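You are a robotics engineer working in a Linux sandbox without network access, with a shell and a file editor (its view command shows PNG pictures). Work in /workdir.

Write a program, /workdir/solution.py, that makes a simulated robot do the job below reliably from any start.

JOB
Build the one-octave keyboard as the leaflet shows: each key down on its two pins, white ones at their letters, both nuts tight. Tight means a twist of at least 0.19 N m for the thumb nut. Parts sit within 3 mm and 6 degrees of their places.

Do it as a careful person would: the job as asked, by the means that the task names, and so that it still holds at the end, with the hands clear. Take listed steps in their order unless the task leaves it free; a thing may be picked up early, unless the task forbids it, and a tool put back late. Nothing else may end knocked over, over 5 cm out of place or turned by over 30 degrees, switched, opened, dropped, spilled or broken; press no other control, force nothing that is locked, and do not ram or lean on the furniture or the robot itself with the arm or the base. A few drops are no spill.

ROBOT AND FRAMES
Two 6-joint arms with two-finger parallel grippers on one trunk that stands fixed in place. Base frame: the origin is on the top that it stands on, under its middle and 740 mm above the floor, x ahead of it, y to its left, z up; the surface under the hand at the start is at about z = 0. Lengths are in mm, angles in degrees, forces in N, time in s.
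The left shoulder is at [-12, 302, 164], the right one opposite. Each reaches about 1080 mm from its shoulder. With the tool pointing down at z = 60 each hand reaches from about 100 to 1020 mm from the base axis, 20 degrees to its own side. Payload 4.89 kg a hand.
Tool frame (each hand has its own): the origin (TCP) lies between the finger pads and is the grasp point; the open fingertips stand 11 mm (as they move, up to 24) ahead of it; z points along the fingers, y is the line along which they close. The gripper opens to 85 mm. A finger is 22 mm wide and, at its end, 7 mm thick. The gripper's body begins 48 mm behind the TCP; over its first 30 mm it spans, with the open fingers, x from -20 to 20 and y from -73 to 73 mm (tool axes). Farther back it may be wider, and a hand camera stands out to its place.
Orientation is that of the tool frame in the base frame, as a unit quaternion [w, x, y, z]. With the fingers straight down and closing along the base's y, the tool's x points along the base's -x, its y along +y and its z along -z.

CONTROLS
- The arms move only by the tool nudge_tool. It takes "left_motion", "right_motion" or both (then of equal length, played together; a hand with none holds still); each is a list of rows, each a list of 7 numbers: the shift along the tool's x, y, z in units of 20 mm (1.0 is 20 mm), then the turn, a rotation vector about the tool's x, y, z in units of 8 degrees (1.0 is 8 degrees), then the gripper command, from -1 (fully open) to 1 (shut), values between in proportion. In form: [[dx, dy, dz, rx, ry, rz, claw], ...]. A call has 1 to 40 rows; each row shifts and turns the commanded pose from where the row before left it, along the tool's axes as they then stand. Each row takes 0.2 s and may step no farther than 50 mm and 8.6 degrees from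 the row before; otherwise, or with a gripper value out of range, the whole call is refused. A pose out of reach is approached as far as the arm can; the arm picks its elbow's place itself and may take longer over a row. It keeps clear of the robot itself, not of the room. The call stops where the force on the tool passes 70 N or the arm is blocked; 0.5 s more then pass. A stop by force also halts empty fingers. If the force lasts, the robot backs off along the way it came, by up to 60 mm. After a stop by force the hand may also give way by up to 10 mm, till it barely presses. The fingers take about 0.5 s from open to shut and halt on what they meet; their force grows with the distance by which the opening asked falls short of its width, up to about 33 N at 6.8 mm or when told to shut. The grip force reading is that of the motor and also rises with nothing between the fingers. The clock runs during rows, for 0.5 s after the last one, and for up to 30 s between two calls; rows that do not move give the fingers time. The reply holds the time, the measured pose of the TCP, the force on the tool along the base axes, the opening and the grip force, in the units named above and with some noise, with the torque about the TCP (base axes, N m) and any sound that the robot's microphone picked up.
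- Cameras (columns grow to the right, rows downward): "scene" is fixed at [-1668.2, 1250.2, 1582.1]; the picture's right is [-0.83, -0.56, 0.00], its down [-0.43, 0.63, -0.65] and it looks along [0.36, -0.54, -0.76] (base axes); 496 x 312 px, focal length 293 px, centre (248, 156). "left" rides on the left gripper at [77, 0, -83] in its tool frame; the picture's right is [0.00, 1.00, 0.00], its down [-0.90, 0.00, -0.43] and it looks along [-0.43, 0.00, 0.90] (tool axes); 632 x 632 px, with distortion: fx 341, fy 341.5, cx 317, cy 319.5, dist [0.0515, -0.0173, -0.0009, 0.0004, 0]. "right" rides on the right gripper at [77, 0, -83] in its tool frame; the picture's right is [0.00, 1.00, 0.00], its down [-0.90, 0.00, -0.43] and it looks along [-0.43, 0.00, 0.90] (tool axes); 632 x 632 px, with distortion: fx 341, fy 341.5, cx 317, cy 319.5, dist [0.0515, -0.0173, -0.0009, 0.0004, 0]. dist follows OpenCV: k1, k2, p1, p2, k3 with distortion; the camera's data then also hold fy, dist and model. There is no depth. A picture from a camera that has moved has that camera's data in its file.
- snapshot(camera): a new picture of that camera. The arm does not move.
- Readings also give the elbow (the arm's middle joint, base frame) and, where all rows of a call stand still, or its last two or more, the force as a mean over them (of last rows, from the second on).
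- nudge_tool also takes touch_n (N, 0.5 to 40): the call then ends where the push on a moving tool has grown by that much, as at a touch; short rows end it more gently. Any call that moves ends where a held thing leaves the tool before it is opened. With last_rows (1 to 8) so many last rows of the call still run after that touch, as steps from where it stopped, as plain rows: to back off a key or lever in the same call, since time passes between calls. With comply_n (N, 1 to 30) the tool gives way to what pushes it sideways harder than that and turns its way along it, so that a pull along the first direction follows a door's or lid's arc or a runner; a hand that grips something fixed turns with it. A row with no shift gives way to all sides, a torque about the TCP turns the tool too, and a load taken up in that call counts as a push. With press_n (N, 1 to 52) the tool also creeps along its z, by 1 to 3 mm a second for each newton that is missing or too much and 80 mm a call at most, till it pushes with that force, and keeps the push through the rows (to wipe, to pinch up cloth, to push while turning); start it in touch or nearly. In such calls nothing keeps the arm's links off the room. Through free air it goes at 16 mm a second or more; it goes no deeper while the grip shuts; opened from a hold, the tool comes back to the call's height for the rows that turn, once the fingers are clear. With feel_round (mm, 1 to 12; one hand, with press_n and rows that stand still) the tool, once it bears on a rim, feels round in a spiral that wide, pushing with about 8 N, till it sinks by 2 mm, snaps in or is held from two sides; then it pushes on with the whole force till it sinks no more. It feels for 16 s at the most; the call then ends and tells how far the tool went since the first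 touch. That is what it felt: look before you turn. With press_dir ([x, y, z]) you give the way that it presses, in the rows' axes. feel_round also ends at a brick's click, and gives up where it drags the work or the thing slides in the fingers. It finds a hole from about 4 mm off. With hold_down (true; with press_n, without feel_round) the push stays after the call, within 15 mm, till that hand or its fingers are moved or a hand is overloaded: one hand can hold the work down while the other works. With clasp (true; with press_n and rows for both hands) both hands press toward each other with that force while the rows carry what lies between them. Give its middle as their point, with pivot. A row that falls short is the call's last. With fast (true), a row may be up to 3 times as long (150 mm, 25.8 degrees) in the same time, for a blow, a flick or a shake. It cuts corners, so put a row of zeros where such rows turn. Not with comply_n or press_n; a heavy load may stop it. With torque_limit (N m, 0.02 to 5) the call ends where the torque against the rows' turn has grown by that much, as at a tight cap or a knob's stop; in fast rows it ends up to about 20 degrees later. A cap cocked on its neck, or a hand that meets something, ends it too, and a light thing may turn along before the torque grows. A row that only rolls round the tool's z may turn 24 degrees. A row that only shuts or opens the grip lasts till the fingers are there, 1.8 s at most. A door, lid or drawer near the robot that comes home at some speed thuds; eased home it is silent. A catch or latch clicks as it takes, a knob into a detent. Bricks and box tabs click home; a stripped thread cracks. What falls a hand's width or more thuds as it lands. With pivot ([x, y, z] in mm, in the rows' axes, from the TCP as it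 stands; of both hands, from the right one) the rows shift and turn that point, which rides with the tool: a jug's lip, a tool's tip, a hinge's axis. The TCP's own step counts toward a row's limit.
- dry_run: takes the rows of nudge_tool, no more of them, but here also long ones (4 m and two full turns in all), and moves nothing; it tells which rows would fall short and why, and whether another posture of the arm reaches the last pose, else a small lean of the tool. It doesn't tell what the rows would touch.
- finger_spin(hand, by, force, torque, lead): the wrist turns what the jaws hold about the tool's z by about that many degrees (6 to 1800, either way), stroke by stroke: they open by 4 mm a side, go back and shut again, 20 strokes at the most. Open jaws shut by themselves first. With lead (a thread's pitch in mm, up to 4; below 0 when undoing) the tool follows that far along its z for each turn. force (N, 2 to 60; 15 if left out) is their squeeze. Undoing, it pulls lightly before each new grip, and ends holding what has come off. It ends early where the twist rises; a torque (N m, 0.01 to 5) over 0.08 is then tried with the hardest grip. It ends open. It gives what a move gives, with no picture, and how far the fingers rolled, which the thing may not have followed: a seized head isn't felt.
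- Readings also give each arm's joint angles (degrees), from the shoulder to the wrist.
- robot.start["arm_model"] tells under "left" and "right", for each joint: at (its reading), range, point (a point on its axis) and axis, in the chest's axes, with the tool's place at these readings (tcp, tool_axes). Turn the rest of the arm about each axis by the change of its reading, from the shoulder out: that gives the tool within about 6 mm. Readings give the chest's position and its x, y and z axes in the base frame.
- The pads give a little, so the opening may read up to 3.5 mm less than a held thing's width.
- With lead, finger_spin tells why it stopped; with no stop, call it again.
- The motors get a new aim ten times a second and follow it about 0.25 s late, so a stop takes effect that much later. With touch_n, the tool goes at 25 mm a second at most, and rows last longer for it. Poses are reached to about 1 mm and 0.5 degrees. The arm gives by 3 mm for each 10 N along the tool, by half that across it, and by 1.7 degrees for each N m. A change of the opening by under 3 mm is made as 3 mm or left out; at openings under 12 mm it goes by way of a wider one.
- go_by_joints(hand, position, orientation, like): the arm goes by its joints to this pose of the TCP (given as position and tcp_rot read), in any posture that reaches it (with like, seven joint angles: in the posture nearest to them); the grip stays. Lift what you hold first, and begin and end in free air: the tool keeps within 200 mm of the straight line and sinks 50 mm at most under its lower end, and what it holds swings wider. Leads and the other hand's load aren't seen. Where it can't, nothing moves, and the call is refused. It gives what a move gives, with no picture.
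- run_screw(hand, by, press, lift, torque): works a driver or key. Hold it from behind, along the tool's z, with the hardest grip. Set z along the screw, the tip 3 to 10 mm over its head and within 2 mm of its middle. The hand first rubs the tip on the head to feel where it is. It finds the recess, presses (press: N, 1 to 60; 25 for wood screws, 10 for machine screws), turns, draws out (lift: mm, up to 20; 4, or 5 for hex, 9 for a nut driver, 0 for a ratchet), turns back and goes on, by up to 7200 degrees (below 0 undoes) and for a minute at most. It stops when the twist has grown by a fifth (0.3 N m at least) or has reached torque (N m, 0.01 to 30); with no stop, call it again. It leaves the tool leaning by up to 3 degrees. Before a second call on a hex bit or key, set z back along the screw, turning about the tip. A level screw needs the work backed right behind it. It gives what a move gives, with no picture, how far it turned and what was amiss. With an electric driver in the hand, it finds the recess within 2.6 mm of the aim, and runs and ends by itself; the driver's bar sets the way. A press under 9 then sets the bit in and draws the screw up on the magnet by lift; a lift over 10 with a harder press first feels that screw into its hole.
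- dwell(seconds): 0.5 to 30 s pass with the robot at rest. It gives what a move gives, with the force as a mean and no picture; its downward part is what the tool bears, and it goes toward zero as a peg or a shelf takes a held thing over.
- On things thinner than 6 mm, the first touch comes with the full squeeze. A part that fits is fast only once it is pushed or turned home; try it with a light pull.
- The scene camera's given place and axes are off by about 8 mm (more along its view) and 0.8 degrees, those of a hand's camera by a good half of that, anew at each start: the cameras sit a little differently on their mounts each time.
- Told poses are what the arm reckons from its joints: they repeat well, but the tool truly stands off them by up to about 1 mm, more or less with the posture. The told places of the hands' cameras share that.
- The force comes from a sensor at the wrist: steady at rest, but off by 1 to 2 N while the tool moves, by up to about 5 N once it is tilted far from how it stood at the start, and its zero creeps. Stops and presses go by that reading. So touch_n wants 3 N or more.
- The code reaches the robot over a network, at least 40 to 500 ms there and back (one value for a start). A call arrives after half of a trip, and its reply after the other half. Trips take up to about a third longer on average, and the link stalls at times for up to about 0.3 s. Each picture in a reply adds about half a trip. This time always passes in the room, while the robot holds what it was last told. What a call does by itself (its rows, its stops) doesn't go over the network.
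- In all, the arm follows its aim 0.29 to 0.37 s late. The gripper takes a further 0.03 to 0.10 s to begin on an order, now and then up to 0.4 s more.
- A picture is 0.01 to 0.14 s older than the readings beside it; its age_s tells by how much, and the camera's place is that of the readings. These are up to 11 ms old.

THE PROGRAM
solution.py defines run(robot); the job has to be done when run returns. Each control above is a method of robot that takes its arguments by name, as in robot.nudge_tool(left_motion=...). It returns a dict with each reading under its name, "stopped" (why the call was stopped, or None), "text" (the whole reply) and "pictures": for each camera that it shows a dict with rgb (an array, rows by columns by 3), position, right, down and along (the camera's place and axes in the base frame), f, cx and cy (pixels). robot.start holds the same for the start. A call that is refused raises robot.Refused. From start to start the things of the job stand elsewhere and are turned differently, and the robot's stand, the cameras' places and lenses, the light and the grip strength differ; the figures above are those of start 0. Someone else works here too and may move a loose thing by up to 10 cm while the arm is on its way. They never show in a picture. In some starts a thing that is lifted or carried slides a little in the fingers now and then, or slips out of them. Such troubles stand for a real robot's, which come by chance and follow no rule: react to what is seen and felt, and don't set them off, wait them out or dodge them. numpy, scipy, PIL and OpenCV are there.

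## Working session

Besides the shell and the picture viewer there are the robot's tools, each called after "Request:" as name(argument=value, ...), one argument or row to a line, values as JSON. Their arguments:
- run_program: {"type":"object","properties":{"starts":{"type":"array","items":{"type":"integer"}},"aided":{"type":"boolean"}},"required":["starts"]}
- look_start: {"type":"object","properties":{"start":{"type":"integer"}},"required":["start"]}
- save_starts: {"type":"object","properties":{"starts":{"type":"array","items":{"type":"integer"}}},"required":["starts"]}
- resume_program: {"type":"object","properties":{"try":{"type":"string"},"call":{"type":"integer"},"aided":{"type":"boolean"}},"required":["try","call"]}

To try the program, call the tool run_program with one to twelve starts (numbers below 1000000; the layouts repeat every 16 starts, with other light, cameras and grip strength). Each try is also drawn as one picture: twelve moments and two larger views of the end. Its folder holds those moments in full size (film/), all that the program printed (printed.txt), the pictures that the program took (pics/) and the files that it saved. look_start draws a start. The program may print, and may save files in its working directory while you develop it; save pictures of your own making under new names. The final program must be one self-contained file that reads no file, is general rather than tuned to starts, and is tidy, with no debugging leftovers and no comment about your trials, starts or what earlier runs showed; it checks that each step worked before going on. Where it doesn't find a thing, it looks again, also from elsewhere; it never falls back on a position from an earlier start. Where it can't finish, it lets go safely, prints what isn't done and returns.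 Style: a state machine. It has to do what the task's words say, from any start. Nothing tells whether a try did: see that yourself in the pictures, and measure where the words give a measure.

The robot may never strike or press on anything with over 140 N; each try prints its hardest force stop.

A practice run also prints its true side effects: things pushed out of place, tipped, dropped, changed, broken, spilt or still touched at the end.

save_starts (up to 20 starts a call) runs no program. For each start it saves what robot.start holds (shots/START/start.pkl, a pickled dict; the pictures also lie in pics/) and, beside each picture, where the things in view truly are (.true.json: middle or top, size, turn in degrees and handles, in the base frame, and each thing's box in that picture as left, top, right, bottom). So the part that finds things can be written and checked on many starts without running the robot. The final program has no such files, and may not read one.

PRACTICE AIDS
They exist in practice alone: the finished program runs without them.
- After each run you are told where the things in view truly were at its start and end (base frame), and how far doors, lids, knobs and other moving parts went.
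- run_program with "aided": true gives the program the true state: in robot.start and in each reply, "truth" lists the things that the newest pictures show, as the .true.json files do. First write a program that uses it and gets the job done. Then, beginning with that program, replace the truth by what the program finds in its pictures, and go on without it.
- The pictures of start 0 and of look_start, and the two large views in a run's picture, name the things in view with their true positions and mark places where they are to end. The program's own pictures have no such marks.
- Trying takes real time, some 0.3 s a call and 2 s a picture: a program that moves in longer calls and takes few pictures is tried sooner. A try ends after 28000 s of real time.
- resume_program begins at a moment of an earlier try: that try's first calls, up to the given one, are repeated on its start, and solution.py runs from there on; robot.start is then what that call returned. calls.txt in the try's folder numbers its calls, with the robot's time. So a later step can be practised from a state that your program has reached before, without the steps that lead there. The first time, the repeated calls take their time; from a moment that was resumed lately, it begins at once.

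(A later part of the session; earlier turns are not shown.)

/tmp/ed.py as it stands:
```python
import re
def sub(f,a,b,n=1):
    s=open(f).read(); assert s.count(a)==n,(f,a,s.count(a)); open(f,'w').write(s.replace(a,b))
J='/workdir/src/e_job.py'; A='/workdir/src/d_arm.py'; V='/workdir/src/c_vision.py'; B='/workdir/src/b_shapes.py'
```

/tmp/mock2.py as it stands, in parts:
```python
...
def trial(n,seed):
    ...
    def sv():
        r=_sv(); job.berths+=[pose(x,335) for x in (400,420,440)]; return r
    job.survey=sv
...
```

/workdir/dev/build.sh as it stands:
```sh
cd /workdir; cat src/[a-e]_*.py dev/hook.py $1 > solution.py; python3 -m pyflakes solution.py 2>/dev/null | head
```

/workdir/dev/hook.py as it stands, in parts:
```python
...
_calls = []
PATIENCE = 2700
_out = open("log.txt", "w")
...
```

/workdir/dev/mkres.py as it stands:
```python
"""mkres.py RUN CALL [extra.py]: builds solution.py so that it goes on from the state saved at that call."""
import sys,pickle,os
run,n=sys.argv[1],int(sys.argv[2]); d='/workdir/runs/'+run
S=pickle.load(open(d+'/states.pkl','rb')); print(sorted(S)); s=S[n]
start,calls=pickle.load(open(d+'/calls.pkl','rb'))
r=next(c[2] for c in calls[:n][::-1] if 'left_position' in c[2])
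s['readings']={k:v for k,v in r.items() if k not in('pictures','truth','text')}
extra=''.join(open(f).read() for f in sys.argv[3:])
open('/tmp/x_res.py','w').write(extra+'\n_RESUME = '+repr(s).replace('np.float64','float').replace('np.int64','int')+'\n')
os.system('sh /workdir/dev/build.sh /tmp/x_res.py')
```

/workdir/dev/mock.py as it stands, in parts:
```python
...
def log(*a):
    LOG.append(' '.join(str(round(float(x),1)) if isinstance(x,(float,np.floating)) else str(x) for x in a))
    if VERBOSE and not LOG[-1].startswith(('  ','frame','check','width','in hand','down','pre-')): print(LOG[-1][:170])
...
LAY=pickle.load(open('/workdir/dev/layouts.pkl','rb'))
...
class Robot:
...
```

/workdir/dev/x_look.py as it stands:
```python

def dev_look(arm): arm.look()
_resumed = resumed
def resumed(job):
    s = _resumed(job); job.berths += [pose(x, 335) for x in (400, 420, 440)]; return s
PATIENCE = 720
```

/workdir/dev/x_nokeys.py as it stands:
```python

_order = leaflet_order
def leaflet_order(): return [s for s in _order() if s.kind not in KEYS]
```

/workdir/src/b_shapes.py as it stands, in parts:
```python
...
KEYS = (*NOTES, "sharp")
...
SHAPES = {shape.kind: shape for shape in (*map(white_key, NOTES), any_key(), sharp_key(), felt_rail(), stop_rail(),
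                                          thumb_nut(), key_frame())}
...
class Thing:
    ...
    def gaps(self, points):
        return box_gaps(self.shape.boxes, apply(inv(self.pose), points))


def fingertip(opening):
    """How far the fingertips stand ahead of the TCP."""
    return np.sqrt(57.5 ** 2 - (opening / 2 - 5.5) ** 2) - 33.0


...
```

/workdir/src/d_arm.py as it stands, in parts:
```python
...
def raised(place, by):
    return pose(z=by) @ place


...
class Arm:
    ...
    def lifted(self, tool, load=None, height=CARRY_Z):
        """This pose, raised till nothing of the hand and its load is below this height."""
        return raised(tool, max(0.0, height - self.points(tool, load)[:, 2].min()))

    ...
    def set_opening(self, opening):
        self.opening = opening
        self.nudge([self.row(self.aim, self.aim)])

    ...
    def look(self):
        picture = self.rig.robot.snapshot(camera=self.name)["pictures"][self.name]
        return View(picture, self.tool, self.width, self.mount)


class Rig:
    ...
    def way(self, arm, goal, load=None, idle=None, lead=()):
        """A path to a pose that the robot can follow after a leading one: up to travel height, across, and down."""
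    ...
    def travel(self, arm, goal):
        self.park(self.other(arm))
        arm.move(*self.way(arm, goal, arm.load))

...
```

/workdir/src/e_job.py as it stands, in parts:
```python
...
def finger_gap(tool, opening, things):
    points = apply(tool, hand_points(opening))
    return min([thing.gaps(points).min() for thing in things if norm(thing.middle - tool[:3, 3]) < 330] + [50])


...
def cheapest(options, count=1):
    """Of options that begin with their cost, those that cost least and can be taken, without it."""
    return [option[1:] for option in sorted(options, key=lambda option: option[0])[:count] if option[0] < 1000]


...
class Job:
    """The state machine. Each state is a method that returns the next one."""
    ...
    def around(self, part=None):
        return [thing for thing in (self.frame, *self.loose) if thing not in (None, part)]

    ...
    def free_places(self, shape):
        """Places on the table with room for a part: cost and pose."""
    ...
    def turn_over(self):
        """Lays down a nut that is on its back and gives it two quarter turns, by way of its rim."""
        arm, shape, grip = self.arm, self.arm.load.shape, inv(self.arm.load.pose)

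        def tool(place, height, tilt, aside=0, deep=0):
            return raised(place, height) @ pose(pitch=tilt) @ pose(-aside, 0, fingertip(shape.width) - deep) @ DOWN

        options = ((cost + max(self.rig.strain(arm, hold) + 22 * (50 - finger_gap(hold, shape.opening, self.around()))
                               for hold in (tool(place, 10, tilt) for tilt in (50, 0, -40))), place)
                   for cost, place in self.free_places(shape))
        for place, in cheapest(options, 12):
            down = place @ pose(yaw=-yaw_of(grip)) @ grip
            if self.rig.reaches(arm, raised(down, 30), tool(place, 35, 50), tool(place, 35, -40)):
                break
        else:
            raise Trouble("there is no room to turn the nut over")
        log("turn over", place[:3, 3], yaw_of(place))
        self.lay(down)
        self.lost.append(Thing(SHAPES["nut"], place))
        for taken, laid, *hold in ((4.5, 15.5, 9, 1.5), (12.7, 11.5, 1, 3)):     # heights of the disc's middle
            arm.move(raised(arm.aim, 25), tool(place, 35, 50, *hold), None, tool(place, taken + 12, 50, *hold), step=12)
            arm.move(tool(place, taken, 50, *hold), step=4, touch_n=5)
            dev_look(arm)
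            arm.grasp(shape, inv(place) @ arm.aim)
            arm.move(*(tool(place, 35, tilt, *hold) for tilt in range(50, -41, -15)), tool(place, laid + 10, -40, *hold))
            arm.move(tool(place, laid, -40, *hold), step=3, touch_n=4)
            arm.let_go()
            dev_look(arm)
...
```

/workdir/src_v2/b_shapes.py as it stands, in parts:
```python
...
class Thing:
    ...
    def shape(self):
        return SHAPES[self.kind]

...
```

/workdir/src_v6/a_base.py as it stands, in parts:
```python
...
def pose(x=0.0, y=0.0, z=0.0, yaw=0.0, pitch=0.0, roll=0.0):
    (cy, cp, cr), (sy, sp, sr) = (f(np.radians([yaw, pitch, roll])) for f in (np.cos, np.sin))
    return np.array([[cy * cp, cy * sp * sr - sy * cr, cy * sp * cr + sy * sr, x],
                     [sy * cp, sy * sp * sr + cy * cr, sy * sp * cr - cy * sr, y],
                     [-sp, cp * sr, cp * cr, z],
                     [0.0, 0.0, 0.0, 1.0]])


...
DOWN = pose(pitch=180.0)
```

```bash
cd /workdir; cat > /tmp/q.py <<'E'
import sys; sys.argv=['x','[]','[]']
exec(open('/workdir/dev/mock.py').read())
robot=Robot(11); job=Job(robot); robot.job=job; L=LAY[11]
job.frame=Thing(SHAPES['frame'],L['frame']); job.loose=[Thing(SHAPES[k],p) for k,p in L['parts'] if k in KEYS]
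def tool(place, height, tilt, aside=0, deep=0):
    return raised(place, height) @ pose(pitch=tilt) @ pose(-aside, 0, fingertip(25.1) - deep) @ DOWN
for arm in job.rig.arms:
  arm.opening=38
  for pl in (pose(420,335),pose(400,335,0,180),pose(340,335),pose(360,340,0,-20)):
    print(arm.name,pl[:2,3],[(np.round(job.rig.gaps(arm,tool(pl,10,t))).tolist(),round(finger_gap(tool(pl,10,t),38,job.around()))) for t in (50,0,-40)])
E
python3 /tmp/q.py
```

```text
right [420. 335.] [([-100.0, -100.0, 0.0], 18), ([58.0, 145.0, 61.0], 39), ([26.0, -13.0, 68.0], 23)]
right [400. 335.] [([9.0, -55.0, 86.0], 18), ([58.0, 137.0, 59.0], 39), ([-100.0, -100.0, 0.0], 25)]
right [340. 335.] [([-100.0, -100.0, 0.0], 20), ([58.0, 68.0, 125.0], 37), ([26.0, -67.0, 131.0], 22)]
right [360. 340.] [([9.0, 179.0, 20.0], 4), ([58.0, 95.0, 102.0], 38), ([26.0, -45.0, 109.0], 45)]
left [420. 335.] [([9.0, 232.0, -26.0], 18), ([58.0, 133.0, 61.0], 39), ([-100.0, -100.0, 0.0], 23)]
left [400. 335.] [([-100.0, -100.0, 0.0], 18), ([7.0, 117.0, 59.0], 39), ([-5.0, 232.0, -20.0], 25)]
left [340. 335.] [([9.0, 210.0, 37.0], 20), ([58.0, 68.0, 125.0], 37), ([-100.0, -100.0, 0.0], 22)]
left [360. 340.] [([9.0, 228.0, 20.0], 4), ([58.0, 85.0, 102.0], 38), ([-100.0, -100.0, 0.0], 45)]
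```

```bash
cd /workdir; cat > /tmp/e5.py <<'E'
exec(open('/tmp/ed.py').read())
sub(J,"""                   for cost, place in self.free_places(shape))
        for place, in cheapest(options, 12):""","""                   for cost, free in self.free_places(shape) for place in (free, free @ pose(yaw=90)))
        for place, in cheapest(options, 12):""")
E
python3 /tmp/e5.py; sed -i 's/pose(x, 335) for x in (400, 420, 440)/pose(x, y) for x, y in ((130, 110), (110, 130), (150, 100))/' dev/x_look.py; sed -i 's/pose(x,335) for x in (400,420,440)/pose(x, y) for x, y in ((130, 110), (110, 130), (150, 100))/' /tmp/mock2.py; FLIP=1 NOKEYS=1 timeout 200 python3 /tmp/mock2.py "[11]" [0] v | grep -E "turn over|TROUBLE|start|TIGHT|plan.*nut" | cut -c1-200 | uniq -c;  python3 dev/mkres.py 019_start219 231 dev/x_nokeys.py dev/x_look.py >/dev/null
```

```text
      1 plan left nut [113.   -5.    6.5] [  0.     0.    27.07  -0.    -0.   -45.  ] False 0.0
      1 plan right nut [113.   -5.    6.5] [  0.     0.    27.07   0.    -0.   180.  ] True 0.0
      1 TROUBLE there is no room to turn the nut over
      1 plan right nut [150.  100.    6.5] [   0.      0.     27.07   -0.     -0.   -165.  ] True 0.0
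      1 TROUBLE there is no room to turn the nut over
      1 plan right nut [150.  100.    6.5] [   0.      0.     27.07   -0.     -0.   -165.  ] True 0.0
      1 TROUBLE there is no room to turn the nut over
      1 plan right nut [150.  100.    6.5] [   0.      0.     27.07   -0.     -0.   -165.  ] True 0.0
      1 TROUBLE there is no room to turn the nut over
      1 plan right nut [150.  100.    6.5] [   0.      0.     27.07   -0.     -0.   -165.  ] True 0.0
      1 TROUBLE there is no room to turn the nut over
      1 plan right nut [150.  100.    6.5] [   0.      0.     27.07   -0.     -0.   -165.  ] True 0.0
      1 TROUBLE there is no room to turn the nut over
      1 plan right nut [150.  100.    6.5] [   0.      0.     27.07   -0.     -0.   -165.  ] True 0.0
      1 TROUBLE there is no room to turn the nut over
      1 plan right nut [150.  100.    6.5] [   0.      0.     27.07   -0.     -0.   -165.  ] True 0.0
      1 TROUBLE there is no room to turn the nut over
      1 plan right nut [150.  100.    6.5] [   0.      0.     27.07   -0.     -0.   -165.  ] True 0.0
      1 TROUBLE there is no room to turn the nut over
      1 plan right nut [150.  100.    6.5] [   0.      0.     27.07   -0.     -0.   -165.  ] True 0.0
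      1 TROUBLE there is no room to turn the nut over
      1 plan right nut [150.  100.    6.5] [   0.      0.     27.07   -0.     -0.   -165.  ] True 0.0
      1 TROUBLE there is no room to turn the nut over
      1 plan right nut [150.  100.    6.5] [   0.      0.     27.07   -0.     -0.   -165.  ] True 0.0
      1 TROUBLE there is no room to turn the nut over
      1 plan right nut [150.  100.    6.5] [   0.      0.     27.07   -0.     -0.   -165.  ] True 0.0
      1 TROUBLE there is no room to turn the nut over
      1 plan right nut [150.  100.    6.5] [   0.      0.     27.07   -0.     -0.   -165.  ] True 0.0
      1 TROUBLE there is no room to turn the nut over
      1 plan right nut [150.  100.    6.5] [   0.      0.     27.07   -0.     -0.   -165.  ] True 0.0
      1 TROUBLE there is no room to turn the nut over
      1  start 11 0 rows 1977 gaps [21. 33. 32.] cpu 41 drops 0 meet 0 drag 0 dry 200 0 1615 put ['nut', 'nut', 'nut', 'nut', 'nut', 'nut', 'nut', 'nut', 'nut', 'nut', 'nut', 'nut', 'nut', 'nut', 'nut'] lean 
```

```bash
cd /workdir; for d in runs/016* runs/017* runs/019*; do echo $d $(stat -c %y $d/solution.py | cut -c12-19) $(ls -tr $d/pics/*.png | head -1 | xargs stat -c %y | cut -c12-19) $(stat -c %y $d/log.txt | cut -c12-19) $(tail -1 $d/calls.txt | cut -c1-20); done; nproc
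```

```text
runs/016_start1 12:16:17 00:00:00 12:28:10 269 369.9 s nudge_to
runs/016_start10 12:16:21 00:00:00 12:50:56 685 959.5 s nudge_to
runs/016_start11 12:15:38 00:00:00 13:17:00 957 1901.1 s nudge_t
runs/016_start12 12:15:42 00:00:00 12:22:36 100 207.9 s nudge_to
runs/016_start13 12:15:42 00:00:00 12:28:01 279 369.6 s nudge_to
runs/016_start4 12:16:25 00:00:00 12:40:13 480 791.4 s nudge_to
runs/016_start8 12:15:42 00:00:00 12:39:31 290 770.4 s nudge_to
runs/017_start102 14:08:41 00:00:00 14:26:03 223 509.1 s nudge_to
runs/017_start108 14:08:42 00:00:00 15:08:20 821 1429.3 s nudge_t
runs/017_start110 14:08:42 00:00:00 14:12:26 70 135.8 s nudge_too
runs/017_start111 14:08:42 00:00:00 15:08:13 869 1660.7 s nudge_t
runs/019_start213 15:50:56 00:00:00 16:09:55 282 764.8 s nudge_to
runs/019_start214 15:50:57 00:00:00 16:07:32 234 653.6 s nudge_to
runs/019_start215 15:50:15 00:00:00 16:02:52 176 528.2 s nudge_to
runs/019_start219 15:50:15 00:00:00 19:26:07 898 8983.4 s nudge_t
runs/019_start220 15:50:15 00:00:00 16:04:18 188 587.8 s nudge_to
runs/019_start223 15:50:14 00:00:00 16:12:15 195 869.2 s nudge_to
2
```

```bash
cd /workdir; cat > /tmp/e6.py <<'E'
exec(open('/tmp/ed.py').read())
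sub(J,"in ((4.5, 15.5, 9, 1.5), (12.7, 11.5, 1, 3)):     # heights of the disc's middle","in QUARTER_TURNS:")
sub(J,"PECKS = ","""# For each quarter turn of a nut: its middle's height when taken and when let go, and its place on the pads.
QUARTER_TURNS = ((4.5, 15.5, 9, 1.5), (12.7, 11.5, 1, 3))
PECKS = """)
E
python3 /tmp/e6.py; sed -i 's/^PATIENCE = 2700/PATIENCE = 2100/' dev/hook.py
cat > dev/x_inject.py <<'E'


# ---- drops and flipped nuts on purpose
import os as _os
_K = int(_os.getcwd().split("start")[-1]); _rng = np.random.default_rng(_K); _done = set()
_FLIP, _DROP = _K % 1000 in FLIP_STARTS, _K % 1000 in DROP_STARTS
def dev_look(arm): arm.look()
_carry = Job.carry
def carry(self):
    global QUARTER_TURNS
    arm, first = self.arm, self.seat not in _done
    _done.add(self.seat)
    if first and _FLIP and self.seat.name == "the left nut":
        log("INJECT flip"); real, QUARTER_TURNS = QUARTER_TURNS, ((9, 15.5, 5, 1.5), (12.7, 11.5, 1, 3))
        try: return self.turn_over()
        finally: QUARTER_TURNS = real
    if not (first and _DROP and _rng.random() < 0.22): return _carry(self)
    f = _rng.choice([0, 0.15, 0.4, 0.7, 1.0], p=[.25, .25, .2, .15, .15])
    end = arm.lifted(self.frame.pose @ self.goal @ self.take.grip, arm.load)
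    path = [p for p in self.rig.way(arm, end, arm.load) if p is not None]
    at = path[int(f * (len(path) - 1))] @ pose(roll=_rng.uniform(-30, 30) * (f < 1 or _rng.random() < .5))
    self.rig.travel(arm, arm.lifted(at, arm.load))
    log("INJECT", self.seat.name, f); part = arm.carried; arm.load = None; arm.set_opening(part.shape.width + 25); self.lost.append(part)
    return self.choose
Job.carry = carry
E
(echo "FLIP_STARTS, DROP_STARTS = (304, 307, 313), (305, 306, 309, 311, 314)"; cat dev/x_inject.py) > /tmp/x.py; sh dev/build.sh /tmp/x.py; timeout 100 python3 dev/mock.py "[3]" [0] | cut -c1-200
```

```text
The keyboard is built.
 start 3 0 rows 1397 gaps [20. 48.  2.] cpu 18 drops 0 meet 0 drag 0 dry 152 0 1176 put [] lean [] []
```

Request:
run_program(
  starts=[304,305,306,307,309,310,311,313,314,316,318,319],
  aided=true,
)

```text
start 304: the program ran to its end; ended at 1196 s after 674 calls; force stops 0; side effects: none; picture: runs/021_start304/film.png
truly, at the start (base frame, mm): key frame middle [307.0, -79.0, 39.0], turned -89.0 degrees; note c key middle [313.0, -291.0, 9.0], turned -89.0 degrees; sharp key middle [337.0, 87.0, 15.0], turned -90.0 degrees; note d key middle [297.0, -500.0, 9.0], turned -93.0 degrees; sharp key middle [348.0, 116.0, 15.0], turned -90.0 degrees; note e key middle [376.0, -375.0, 9.0], turned -90.0 degrees; note f key middle [308.0, -235.0, 9.0], turned -87.0 degrees; sharp key middle [332.0, 155.0, 15.0], turned -90.0 degrees; note g key middle [272.0, -550.0, 9.0], turned -89.0 degrees; sharp key middle [342.0, 190.0, 15.0], turned -92.0 degrees; note a key middle [296.0, -334.0, 9.0], turned 90.0 degrees; sharp key middle [358.0, 239.0, 15.0], turned -89.0 degrees; note b key middle [383.0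, -437.0, 9.0], turned -85.0 degrees; felt rail middle [383.0, 297.0, 7.0], turned -179.0 degrees; stop rail middle [301.0, 371.0, 7.0], turned -174.0 degrees; keyboard leaflet middle [628.0, -71.0, 133.0], turned -90.0 degrees
truly, at the end (base frame, mm): key frame middle [305.0, -78.0, 39.0], turned -89.0 degrees; note c key middle [313.0, -8.0, 39.0], turned -89.0 degrees; sharp key middle [342.0, -112.0, 45.0], turned -89.0 degrees; note d key middle [314.0, -31.0, 39.0], turned -89.0 degrees; sharp key middle [342.0, -140.0, 45.0], turned -89.0 degrees; note e key middle [314.0, -55.0, 39.0], turned -89.0 degrees; note f key middle [315.0, -79.0, 39.0], turned -89.0 degrees; sharp key middle [341.0, -86.0, 45.0], turned -89.0 degrees; note g key middle [315.0, -102.0, 39.0], turned -89.0 degrees; sharp key middle [340.0, -45.0, 45.0], turned -89.0 degrees; note a key middle [315.0, -126.0, 39.0], turned -89.0 degrees; sharp key middle [340.0, -16.0, 45.0], turned -88.0 degrees; note b key middle [316.0, -149.0, 39.0], turned -89.0 degrees; felt rail middle [425.0, -77.0, 23.0], turned 91.0 degrees; stop rail middle [349.0, -79.0, 60.0], turned -89.0 degrees; thumb nut middle [351.0, -178.0, 73.0], turned 170.0 degrees
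The keyboard is built.

start 305: the program ran to its end; ended at 1406 s after 958 calls; force stops 3, the hardest at 96 N; side effects: pk nut2 is still touched; picture: runs/021_start305/film.png
truly, at the start (base frame, mm): key frame middle [299.0, -296.0, 39.0], turned -90.0 degrees; note c key middle [335.0, -486.0, 9.0], turned -90.0 degrees; sharp key middle [250.0, -137.0, 15.0], turned 83.0 degrees; note d key middle [195.0, -699.0, 9.0], turned -82.0 degrees; sharp key middle [302.0, -80.0, 15.0], turned -92.0 degrees; note e key middle [335.0, -587.0, 9.0], turned -90.0 degrees; note f key middle [321.0, -445.0, 9.0], turned -90.0 degrees; sharp key middle [364.0, -35.0, 15.0], turned -90.0 degrees; note g key middle [345.0, -765.0, 9.0], turned 91.0 degrees; sharp key middle [184.0, 4.0, 15.0], turned -87.0 degrees; note a key middle [254.0, -544.0, 9.0], turned -88.0 degrees; sharp key middle [418.0, 28.0, 15.0], turned -91.0 degrees; note b key middle [337.0, -633.0, 9.0], turned -89.0 degrees; felt rail middle [266.0, 105.0, 7.0], turned 164.0 degrees; stop rail middle [281.0, 177.0, 7.0], turned -3.0 degrees; thumb nut middle [109.0, -160.0, 7.0], turned 111.0 degrees
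truly, at the end (base frame, mm): key frame middle [254.0, -85.0, 65.0], turned -92.0 degrees; note c key middle [266.0, -18.0, 84.0], turned -92.0 degrees; sharp key middle [292.0, -57.0, 80.0], turned -92.0 degrees; note d key middle [266.0, -41.0, 78.0], turned -92.0 degrees; sharp key middle [293.0, -29.0, 87.0], turned -92.0 degrees; note e key middle [265.0, -64.0, 72.0], turned -92.0 degrees; note f key middle [264.0, -86.0, 66.0], turned -92.0 degrees; sharp key middle [291.0, -97.0, 69.0], turned -92.0 degrees; note g key middle [264.0, -109.0, 59.0], turned -92.0 degrees; sharp key middle [289.0, -149.0, 55.0], turned -93.0 degrees; note a key middle [263.0, -131.0, 53.0], turned -92.0 degrees; sharp key middle [290.0, -123.0, 62.0], turned -93.0 degrees; note b key middle [263.0, -154.0, 47.0], turned -92.0 degrees; felt rail middle [375.0, -85.0, 50.0], turned 89.0 degrees; stop rail middle [299.0, -93.0, 86.0], turned -92.0 degrees; thumb nut middle [302.0, 1.0, 125.0], turned 75.0 degrees
CRASH self.rig.ascent(arm, arm.aim, arm.load)))
    ~~~~~~~~^^^^^^^^^^^^^^^^^^^^^^^^^^^^^^^^^^^^^^^^^^^^^^^^^^^
  File "solution.py", line 865, in move
    goal = [goal for goal in path if goal is not None][-1]
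           ~~~~~~~~~~~~~~~~~~~~~~~~~~~~~~~~~~~~~~~~~~~^^^^
IndexError: list index out of range

start 306: the program ran to its end; ended at 1276 s after 729 calls; force stops 0; side effects: none; picture: runs/021_start306/film.png
truly, at the start (base frame, mm): key frame middle [288.0, -288.0, 39.0], turned -89.0 degrees; note c key middle [293.0, -485.0, 9.0], turned -91.0 degrees; sharp key middle [294.0, -122.0, 15.0], turned -89.0 degrees; note d key middle [210.0, -718.0, 9.0], turned -96.0 degrees; sharp key middle [284.0, -85.0, 15.0], turned -94.0 degrees; note e key middle [321.0, -585.0, 9.0], turned -90.0 degrees; note f key middle [321.0, -445.0, 9.0], turned -90.0 degrees; sharp key middle [366.0, -43.0, 15.0], turned -92.0 degrees; note g key middle [234.0, -775.0, 9.0], turned -91.0 degrees; sharp key middle [386.0, -4.0, 15.0], turned -91.0 degrees; note a key middle [321.0, -538.0, 9.0], turned -90.0 degrees; sharp key middle [366.0, 42.0, 15.0], turned -93.0 degrees; note b key middle [341.0, -625.0, 9.0], turned -91.0 degrees; felt rail middle [284.0, 93.0, 7.0], turned 179.0 degrees; stop rail middle [285.0, 151.0, 7.0], turned 11.0 degrees; keyboard leaflet middle [632.0, -173.0, 133.0], turned -89.0 degrees
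truly, at the end (base frame, mm): key frame middle [287.0, -288.0, 39.0], turned -88.0 degrees; note c key middle [295.0, -217.0, 39.0], turned -88.0 degrees; sharp key middle [321.0, -225.0, 45.0], turned -88.0 degrees; note d key middle [295.0, -241.0, 39.0], turned -89.0 degrees; sharp key middle [322.0, -254.0, 45.0], turned -88.0 degrees; note e key middle [296.0, -264.0, 39.0], turned -89.0 degrees; note f key middle [297.0, -287.0, 39.0], turned -88.0 degrees; sharp key middle [324.0, -295.0, 45.0], turned -88.0 degrees; note g key middle [297.0, -310.0, 39.0], turned -88.0 degrees; sharp key middle [324.0, -321.0, 45.0], turned -88.0 degrees; note a key middle [298.0, -335.0, 39.0], turned -89.0 degrees; sharp key middle [324.0, -349.0, 45.0], turned -89.0 degrees; note b key middle [298.0, -358.0, 39.0], turned -89.0 degrees; felt rail middle [407.0, -285.0, 23.0], turned -88.0 degrees; stop rail middle [331.0, -287.0, 60.0], turned -88.0 degrees; thumb nut middle [334.0, -386.0, 73.0], turned 99.0 degrees
The keyboard is built.

start 307: the program ran to its end; ended at 1088 s after 687 calls; force stops 0; side effects: none; picture: runs/021_start307/film.png
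truly, at the start (base frame, mm): key frame middle [350.0, -190.0, 39.0], turned -88.0 degrees; note c key middle [331.0, -398.0, 9.0], turned -91.0 degrees; sharp key middle [304.0, -20.0, 15.0], turned -83.0 degrees; note d key middle [301.0, -595.0, 9.0], turned -90.0 degrees; sharp key middle [360.0, 27.0, 15.0], turned -87.0 degrees; note e key middle [323.0, -485.0, 9.0], turned -88.0 degrees; note f key middle [313.0, -344.0, 9.0], turned -90.0 degrees; sharp key middle [348.0, 57.0, 15.0], turned -90.0 degrees; note g key middle [345.0, -670.0, 9.0], turned -80.0 degrees; sharp key middle [366.0, 101.0, 15.0], turned -91.0 degrees; note a key middle [321.0, -438.0, 9.0], turned -90.0 degrees; sharp key middle [350.0, 137.0, 15.0], turned -88.0 degrees; note b key middle [267.0, -541.0, 9.0], turned -89.0 degrees; felt rail middle [250.0, 190.0, 7.0], turned -177.0 degrees; stop rail middle [398.0, 266.0, 7.0], turned -177.0 degrees; thumb nut middle [48.0, -128.0, 7.0], turned 49.0 degrees
truly, at the end (base frame, mm): key frame middle [349.0, -189.0, 39.0], turned -88.0 degrees; note c key middle [357.0, -119.0, 39.0], turned -88.0 degrees; sharp key middle [383.0, -126.0, 45.0], turned -88.0 degrees; note d key middle [357.0, -142.0, 39.0], turned -88.0 degrees; sharp key middle [386.0, -223.0, 45.0], turned -88.0 degrees; note e key middle [358.0, -166.0, 39.0], turned -89.0 degrees; note f key middle [359.0, -189.0, 39.0], turned -88.0 degrees; sharp key middle [387.0, -250.0, 45.0], turned -88.0 degrees; note g key middle [359.0, -213.0, 39.0], turned -88.0 degrees; sharp key middle [384.0, -155.0, 45.0], turned -88.0 degrees; note a key middle [360.0, -236.0, 39.0], turned -89.0 degrees; sharp key middle [385.0, -196.0, 45.0], turned -88.0 degrees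; note b key middle [360.0, -260.0, 39.0], turned -89.0 degrees; felt rail middle [469.0, -186.0, 23.0], turned -88.0 degrees; stop rail middle [394.0, -188.0, 60.0], turned 92.0 degrees; thumb nut middle [391.0, -88.0, 73.0], turned -141.0 degrees
The keyboard is built.

start 309: the program ran to its end; ended at 1412 s after 774 calls; force stops 0; side effects: none; picture: runs/021_start309/film.png
truly, at the start (base frame, mm): key frame middle [318.0, -182.0, 39.0], turned -89.0 degrees; note c key middle [415.0, -397.0, 9.0], turned -90.0 degrees; sharp key middle [345.0, -29.0, 15.0], turned -87.0 degrees; note d key middle [314.0, -607.0, 9.0], turned -86.0 degrees; sharp key middle [358.0, 18.0, 15.0], turned -94.0 degrees; note e key middle [371.0, -493.0, 9.0], turned 88.0 degrees; note f key middle [344.0, -347.0, 9.0], turned -85.0 degrees; sharp key middle [333.0, 53.0, 15.0], turned -90.0 degrees; note g key middle [360.0, -660.0, 9.0], turned -87.0 degrees; sharp key middle [401.0, 94.0, 15.0], turned -88.0 degrees; note a key middle [386.0, -448.0, 9.0], turned -91.0 degrees; sharp key middle [271.0, 138.0, 15.0], turned -87.0 degrees; note b key middle [321.0, -535.0, 9.0], turned -90.0 degrees; felt rail middle [354.0, 204.0, 7.0], turned -179.0 degrees; stop rail middle [207.0, 254.0, 7.0], turned 178.0 degrees; keyboard leaflet middle [606.0, -149.0, 133.0], turned -89.0 degrees
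truly, at the end (base frame, mm): key frame middle [316.0, -183.0, 39.0], turned -89.0 degrees; note c key middle [325.0, -112.0, 39.0], turned -89.0 degrees; sharp key middle [352.0, -190.0, 45.0], turned -89.0 degrees; note d key middle [325.0, -136.0, 39.0], turned -89.0 degrees; sharp key middle [352.0, -120.0, 45.0], turned -89.0 degrees; note e key middle [325.0, -159.0, 39.0], turned -89.0 degrees; note f key middle [326.0, -182.0, 39.0], turned -89.0 degrees; sharp key middle [352.0, -149.0, 45.0], turned -89.0 degrees; note g key middle [326.0, -207.0, 39.0], turned -89.0 degrees; sharp key middle [352.0, -217.0, 45.0], turned -89.0 degrees; note a key middle [326.0, -230.0, 39.0], turned -89.0 degrees; sharp key middle [353.0, -244.0, 45.0], turned -89.0 degrees; note b key middle [326.0, -253.0, 39.0], turned -90.0 degrees; felt rail middle [436.0, -182.0, 23.0], turned -89.0 degrees; stop rail middle [361.0, -181.0, 60.0], turned 91.0 degrees; thumb nut middle [360.0, -82.0, 73.0], turned -10.0 degrees
The keyboard is built.

start 310: the program ran to its end; ended at 977 s after 534 calls; force stops 0; side effects: none; picture: runs/021_start310/film.png
truly, at the start (base frame, mm): key frame middle [349.0, -26.0, 39.0], turned -90.0 degrees; note c key middle [272.0, -240.0, 9.0], turned -89.0 degrees; sharp key middle [381.0, 131.0, 15.0], turned -93.0 degrees; note d key middle [321.0, -450.0, 9.0], turned -87.0 degrees; note e key middle [326.0, -333.0, 9.0], turned -87.0 degrees; note f key middle [259.0, -184.0, 9.0], turned -87.0 degrees; sharp key middle [333.0, 211.0, 15.0], turned -93.0 degrees; note g key middle [399.0, -505.0, 9.0], turned 92.0 degrees; sharp key middle [348.0, 248.0, 15.0], turned -90.0 degrees; note a key middle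 [321.0, -288.0, 9.0], turned -90.0 degrees; sharp key middle [246.0, 281.0, 15.0], turned 93.0 degrees; note b key middle [379.0, -392.0, 9.0], turned -87.0 degrees; felt rail middle [231.0, 362.0, 7.0], turned -3.0 degrees; stop rail middle [264.0, 410.0, 7.0], turned 179.0 degrees; keyboard leaflet middle [615.0, -54.0, 133.0], turned -89.0 degrees
truly, at the end (base frame, mm): key frame middle [347.0, -26.0, 39.0], turned -90.0 degrees; note c key middle [358.0, 45.0, 39.0], turned -90.0 degrees; sharp key middle [384.0, -34.0, 45.0], turned -90.0 degrees; note d key middle [358.0, 21.0, 39.0], turned -90.0 degrees; sharp key middle [384.0, -89.0, 45.0], turned -91.0 degrees; note e key middle [358.0, -3.0, 39.0], turned -90.0 degrees; note f key middle [357.0, -26.0, 39.0], turned -91.0 degrees; sharp key middle [384.0, 7.0, 45.0], turned -90.0 degrees; note g key middle [357.0, -49.0, 39.0], turned -90.0 degrees; sharp key middle [385.0, 36.0, 45.0], turned -89.0 degrees; note a key middle [357.0, -73.0, 39.0], turned -91.0 degrees; sharp key middle [383.0, -61.0, 45.0], turned -90.0 degrees; note b key middle [356.0, -97.0, 39.0], turned -91.0 degrees; felt rail middle [468.0, -27.0, 23.0], turned -91.0 degrees; stop rail middle [393.0, -27.0, 60.0], turned -90.0 degrees; thumb nut middle [393.0, 74.0, 73.0], turned 107.0 degrees
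The keyboard is built.

start 311: the program ran to its end; ended at 1057 s after 648 calls; force stops 0; side effects: none; picture: runs/021_start311/film.png
truly, at the start (base frame, mm): key frame middle [348.0, -384.0, 39.0], turned -83.0 degrees; note c key middle [280.0, -586.0, 9.0], turned -91.0 degrees; sharp key middle [348.0, -225.0, 15.0], turned -90.0 degrees; note d key middle [316.0, -792.0, 9.0], turned -89.0 degrees; sharp key middle [347.0, -191.0, 15.0], turned 91.0 degrees; note e key middle [321.0, -686.0, 9.0], turned -92.0 degrees; note f key middle [321.0, -545.0, 9.0], turned -90.0 degrees; sharp key middle [373.0, -146.0, 15.0], turned -86.0 degrees; note g key middle [454.0, -870.0, 9.0], turned -79.0 degrees; sharp key middle [442.0, -101.0, 15.0], turned -85.0 degrees; note a key middle [331.0, -636.0, 9.0], turned -92.0 degrees; sharp key middle [354.0, -54.0, 15.0], turned -94.0 degrees; note b key middle [207.0, -737.0, 9.0], turned -89.0 degrees; felt rail middle [369.0, 2.0, 7.0], turned 177.0 degrees; stop rail middle [161.0, 56.0, 7.0], turned 3.0 degrees; blue patch lead middle [343.0, 138.0, 3.0]
truly, at the end (base frame, mm): key frame middle [348.0, -384.0, 39.0], turned -83.0 degrees; note c key middle [348.0, -313.0, 39.0], turned -83.0 degrees; sharp key middle [391.0, -441.0, 45.0], turned -83.0 degrees; note d key middle [294.0, -717.0, 9.0], turned -175.0 degrees; sharp key middle [386.0, -387.0, 45.0], turned -82.0 degrees; note e key middle [321.0, -682.0, 9.0], turned -89.0 degrees; note f key middle [321.0, -545.0, 9.0], turned -90.0 degrees; sharp key middle [377.0, -318.0, 45.0], turned -82.0 degrees; note g key middle [454.0, -870.0, 9.0], turned -79.0 degrees; sharp key middle [388.0, -414.0, 45.0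], turned -82.0 degrees; note a key middle [331.0, -636.0, 9.0], turned -92.0 degrees; sharp key middle [381.0, -347.0, 45.0], turned -84.0 degrees; note b key middle [207.0, -738.0, 9.0], turned -89.0 degrees; felt rail middle [468.0, -370.0, 23.0], turned -84.0 degrees; stop rail middle [161.0, 56.0, 7.0], turned 3.0 degrees; thumb nut middle [102.0, -205.0, 7.0], turned 76.0 degrees
Not done: the key D, the key E, the key F, the key G, the key A, the key B, the stop rail, the left nut, the right nut

start 313: the program ran to its end; ended at 1599 s after 757 calls; force stops 0; side effects: none; picture: runs/021_start313/film.png
truly, at the start (base frame, mm): key frame middle [332.0, -474.0, 39.0], turned -87.0 degrees; note c key middle [287.0, -678.0, 9.0], turned -92.0 degrees; sharp key middle [348.0, -325.0, 15.0], turned -90.0 degrees; note d key middle [335.0, -887.0, 9.0], turned -90.0 degrees; sharp key middle [298.0, -286.0, 15.0], turned -84.0 degrees; note e key middle [196.0, -785.0, 9.0], turned -85.0 degrees; note f key middle [237.0, -633.0, 9.0], turned -88.0 degrees; sharp key middle [334.0, -235.0, 15.0], turned -91.0 degrees; note g key middle [375.0, -957.0, 9.0], turned 99.0 degrees; sharp key middle [257.0, -198.0, 15.0], turned -92.0 degrees; note a key middle [347.0, -727.0, 9.0], turned -92.0 degrees; sharp key middle [342.0, -160.0, 15.0], turned 85.0 degrees; note b key middle [206.0, -843.0, 9.0], turned -87.0 degrees; felt rail middle [333.0, -114.0, 7.0], turned 176.0 degrees; stop rail middle [376.0, -34.0, 7.0], turned -179.0 degrees; thumb nut middle [124.0, -309.0, 7.0], turned 90.0 degrees
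truly, at the end (base frame, mm): key frame middle [331.0, -473.0, 39.0], turned -87.0 degrees; note c key middle [336.0, -402.0, 39.0], turned -87.0 degrees; sharp key middle [367.0, -479.0, 45.0], turned -86.0 degrees; note d key middle [338.0, -426.0, 39.0], turned -87.0 degrees; sharp key middle [363.0, -409.0, 45.0], turned -86.0 degrees; note e key middle [339.0, -449.0, 39.0], turned -87.0 degrees; note f key middle [341.0, -473.0, 39.0], turned -87.0 degrees; sharp key middle [365.0, -438.0, 45.0], turned -87.0 degrees; note g key middle [341.0, -496.0, 39.0], turned -87.0 degrees; sharp key middle [371.0, -533.0, 45.0], turned -87.0 degrees; note a key middle [343.0, -520.0, 39.0], turned -87.0 degrees; sharp key middle [369.0, -505.0, 45.0], turned -86.0 degrees; note b key middle [344.0, -543.0, 39.0], turned -87.0 degrees; felt rail middle [450.0, -466.0, 23.0], turned 93.0 degrees; stop rail middle [376.0, -470.0, 60.0], turned 93.0 degrees; thumb nut middle [381.0, -570.0, 73.0], turned 70.0 degrees
The keyboard is built.

start 314: the program ran to its end; ended at 1244 s after 640 calls; force stops 0; side effects: none; picture: runs/021_start314/film.png
truly, at the start (base frame, mm): key frame middle [340.0, -196.0, 39.0], turned -91.0 degrees; note c key middle [321.0, -395.0, 9.0], turned -90.0 degrees; sharp key middle [354.0, -34.0, 15.0], turned -81.0 degrees; note d key middle [253.0, -586.0, 9.0], turned -91.0 degrees; sharp key middle [332.0, 25.0, 15.0], turned -90.0 degrees; note e key middle [298.0, -485.0, 9.0], turned -90.0 degrees; note f key middle [321.0, -345.0, 9.0], turned -90.0 degrees; sharp key middle [372.0, 60.0, 15.0], turned -92.0 degrees; note g key middle [328.0, -646.0, 9.0], turned -84.0 degrees; sharp key middle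 [373.0, 100.0, 15.0], turned -91.0 degrees; note a key middle [321.0, -438.0, 9.0], turned -90.0 degrees; sharp key middle [447.0, 158.0, 15.0], turned -91.0 degrees; note b key middle [360.0, -538.0, 9.0], turned -94.0 degrees; felt rail middle [224.0, 203.0, 7.0], turned -177.0 degrees; stop rail middle [487.0, 240.0, 7.0], turned -7.0 degrees; keyboard leaflet middle [626.0, -161.0, 133.0], turned -88.0 degrees
truly, at the end (base frame, mm): key frame middle [338.0, -196.0, 39.0], turned -91.0 degrees; note c key middle [348.0, -126.0, 39.0], turned -91.0 degrees; sharp key middle [376.0, -135.0, 45.0], turned -90.0 degrees; note d key middle [349.0, -149.0, 39.0], turned -91.0 degrees; sharp key middle [376.0, -163.0, 45.0], turned -91.0 degrees; note e key middle [349.0, -173.0, 39.0], turned -91.0 degrees; note f key middle [348.0, -196.0, 39.0], turned -91.0 degrees; sharp key middle [375.0, -204.0, 45.0], turned -91.0 degrees; note g key middle [348.0, -220.0, 39.0], turned -91.0 degrees; sharp key middle [374.0, -259.0, 45.0], turned -91.0 degrees; note a key middle [348.0, -244.0, 39.0], turned -91.0 degrees; sharp key middle [374.0, -231.0, 45.0], turned -90.0 degrees; note b key middle [347.0, -267.0, 39.0], turned -91.0 degrees; felt rail middle [459.0, -197.0, 23.0], turned -91.0 degrees; stop rail middle [384.0, -196.0, 60.0], turned -91.0 degrees; thumb nut middle [382.0, -297.0, 73.0], turned 110.0 degrees
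The keyboard is built.

start 316: the program ran to its end; ended at 971 s after 530 calls; force stops 0; side effects: none; picture: runs/021_start316/film.png
truly, at the start (base frame, mm): key frame middle [348.0, -278.0, 39.0], turned -91.0 degrees; note c key middle [321.0, -495.0, 9.0], turned -90.0 degrees; sharp key middle [359.0, -119.0, 15.0], turned -91.0 degrees; note d key middle [291.0, -730.0, 9.0], turned -90.0 degrees; sharp key middle [348.0, -82.0, 15.0], turned -88.0 degrees; note e key middle [336.0, -584.0, 9.0], turned -89.0 degrees; note f key middle [315.0, -443.0, 9.0], turned -88.0 degrees; sharp key middle [358.0, -41.0, 15.0], turned -92.0 degrees; note g key middle [414.0, -785.0, 9.0], turned -94.0 degrees; sharp key middle [423.0, 0.0, 15.0], turned -92.0 degrees; note a key middle [306.0, -539.0, 9.0], turned -92.0 degrees; sharp key middle [467.0, 58.0, 15.0], turned -90.0 degrees; note b key middle [399.0, -642.0, 9.0], turned -85.0 degrees; stop rail middle [484.0, 144.0, 7.0], turned -20.0 degrees; keyboard leaflet middle [622.0, -244.0, 133.0], turned -92.0 degrees; blue patch lead middle [343.0, 238.0, 3.0]
truly, at the end (base frame, mm): key frame middle [346.0, -277.0, 39.0], turned -91.0 degrees; note c key middle [357.0, -207.0, 39.0], turned -91.0 degrees; sharp key middle [382.0, -312.0, 45.0], turned -90.0 degrees; note d key middle [357.0, -231.0, 39.0], turned -91.0 degrees; sharp key middle [384.0, -216.0, 45.0], turned -91.0 degrees; note e key middle [356.0, -254.0, 39.0], turned -91.0 degrees; note f key middle [356.0, -277.0, 39.0], turned -91.0 degrees; sharp key middle [383.0, -245.0, 45.0], turned -91.0 degrees; note g key middle [355.0, -301.0, 39.0], turned -91.0 degrees; sharp key middle [383.0, -285.0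, 45.0], turned -91.0 degrees; note a key middle [355.0, -325.0, 39.0], turned -91.0 degrees; sharp key middle [382.0, -340.0, 45.0], turned -91.0 degrees; note b key middle [355.0, -348.0, 39.0], turned -91.0 degrees; felt rail middle [466.0, -279.0, 23.0], turned -91.0 degrees; stop rail middle [391.0, -277.0, 60.0], turned -91.0 degrees; thumb nut middle [392.0, -178.0, 73.0], turned -109.0 degrees
The keyboard is built.

start 318: the program ran to its end; ended at 852 s after 598 calls; force stops 3, the hardest at 97 N; side effects: pk nut1 is still touched; picture: runs/021_start318/film.png
truly, at the start (base frame, mm): key frame middle [336.0, -49.0, 39.0], turned -91.0 degrees; note c key middle [304.0, -245.0, 9.0], turned -88.0 degrees; sharp key middle [341.0, 119.0, 15.0], turned -87.0 degrees; note d key middle [321.0, -440.0, 9.0], turned -90.0 degrees; sharp key middle [361.0, 159.0, 15.0], turned -86.0 degrees; note e key middle [383.0, -338.0, 9.0], turned -92.0 degrees; note f key middle [321.0, -195.0, 9.0], turned -90.0 degrees; sharp key middle [313.0, 200.0, 15.0], turned -87.0 degrees; note g key middle [275.0, -517.0, 9.0], turned -81.0 degrees; sharp key middle [309.0, 262.0, 15.0], turned -90.0 degrees; note a key middle [321.0, -288.0, 9.0], turned -90.0 degrees; sharp key middle [438.0, 293.0, 15.0], turned -89.0 degrees; note b key middle [334.0, -396.0, 9.0], turned -92.0 degrees; felt rail middle [233.0, 359.0, 7.0], turned 180.0 degrees; stop rail middle [300.0, 412.0, 7.0], turned -5.0 degrees; keyboard leaflet middle [623.0, 0.0, 133.0], turned -89.0 degrees
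truly, at the end (base frame, mm): key frame middle [312.0, 25.0, 57.0], turned -77.0 degrees; note c key middle [306.0, 94.0, 70.0], turned -77.0 degrees; sharp key middle [350.0, 23.0, 61.0], turned -77.0 degrees; note d key middle [312.0, 71.0, 66.0], turned -78.0 degrees; sharp key middle [341.0, 62.0, 68.0], turned -77.0 degrees; note e key middle [317.0, 49.0, 61.0], turned -78.0 degrees; note f key middle [322.0, 26.0, 57.0], turned -78.0 degrees; sharp key middle [335.0, 90.0, 74.0], turned -77.0 degrees; note g key middle [326.0, 3.0, 53.0], turned -78.0 degrees; sharp key middle [361.0, -29.0, 51.0], turned -78.0 degrees; note a key middle [332.0, -19.0, 48.0], turned -78.0 degrees; sharp key middle [356.0, -3.0, 56.0], turned -77.0 degrees; note b key middle [337.0, -42.0, 44.0], turned -78.0 degrees; felt rail middle [429.0, 55.0, 41.0], turned -77.0 degrees; stop rail middle [357.0, 32.0, 78.0], turned 103.0 degrees; thumb nut middle [335.0, 124.0, 109.0], turned 106.0 degrees
CRASH self.rig.ascent(arm, arm.aim, arm.load)))
    ~~~~~~~~^^^^^^^^^^^^^^^^^^^^^^^^^^^^^^^^^^^^^^^^^^^^^^^^^^^
  File "solution.py", line 865, in move
    goal = [goal for goal in path if goal is not None][-1]
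           ~~~~~~~~~~~~~~~~~~~~~~~~~~~~~~~~~~~~~~~~~~~^^^^
IndexError: list index out of range

start 319: the program ran to its end; ended at 864 s after 513 calls; force stops 0; side effects: none; picture: runs/021_start319/film.png
truly, at the start (base frame, mm): key frame middle [347.0, -189.0, 39.0], turned -92.0 degrees; note c key middle [311.0, -394.0, 9.0], turned -92.0 degrees; sharp key middle [336.0, -27.0, 15.0], turned -82.0 degrees; note d key middle [285.0, -588.0, 9.0], turned -94.0 degrees; sharp key middle [353.0, 26.0, 15.0], turned -89.0 degrees; note e key middle [321.0, -485.0, 9.0], turned -90.0 degrees; note f key middle [342.0, -346.0, 9.0], turned -89.0 degrees; sharp key middle [331.0, 67.0, 15.0], turned -93.0 degrees; note g key middle [307.0, -673.0, 9.0], turned -99.0 degrees; sharp key middle [348.0, 98.0, 15.0], turned -90.0 degrees; note a key middle [321.0, -438.0, 9.0], turned -90.0 degrees; sharp key middle [330.0, 132.0, 15.0], turned -92.0 degrees; note b key middle [310.0, -529.0, 9.0], turned -92.0 degrees; felt rail middle [322.0, 209.0, 7.0], turned -168.0 degrees; stop rail middle [73.0, 218.0, 7.0], turned 42.0 degrees; keyboard leaflet middle [626.0, -181.0, 133.0], turned -88.0 degrees
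truly, at the end (base frame, mm): key frame middle [346.0, -189.0, 39.0], turned -93.0 degrees; note c key middle [358.0, -119.0, 39.0], turned -92.0 degrees; sharp key middle [384.0, -129.0, 45.0], turned -92.0 degrees; note d key middle [358.0, -142.0, 39.0], turned -92.0 degrees; sharp key middle [384.0, -158.0, 45.0], turned -93.0 degrees; note e key middle [357.0, -166.0, 39.0], turned -92.0 degrees; note f key middle [355.0, -189.0, 39.0], turned -92.0 degrees; sharp key middle [382.0, -198.0, 45.0], turned -92.0 degrees; note g key middle [355.0, -212.0, 39.0], turned -92.0 degrees; sharp key middle [380.0, -225.0, 45.0], turned -92.0 degrees; note a key middle [353.0, -236.0, 39.0], turned -93.0 degrees; sharp key middle [378.0, -252.0, 45.0], turned -93.0 degrees; note b key middle [352.0, -260.0, 39.0], turned -92.0 degrees; felt rail middle [466.0, -194.0, 23.0], turned -93.0 degrees; stop rail middle [390.0, -191.0, 60.0], turned -93.0 degrees; thumb nut middle [395.0, -91.0, 73.0], turned 155.0 degrees
The keyboard is built.
```

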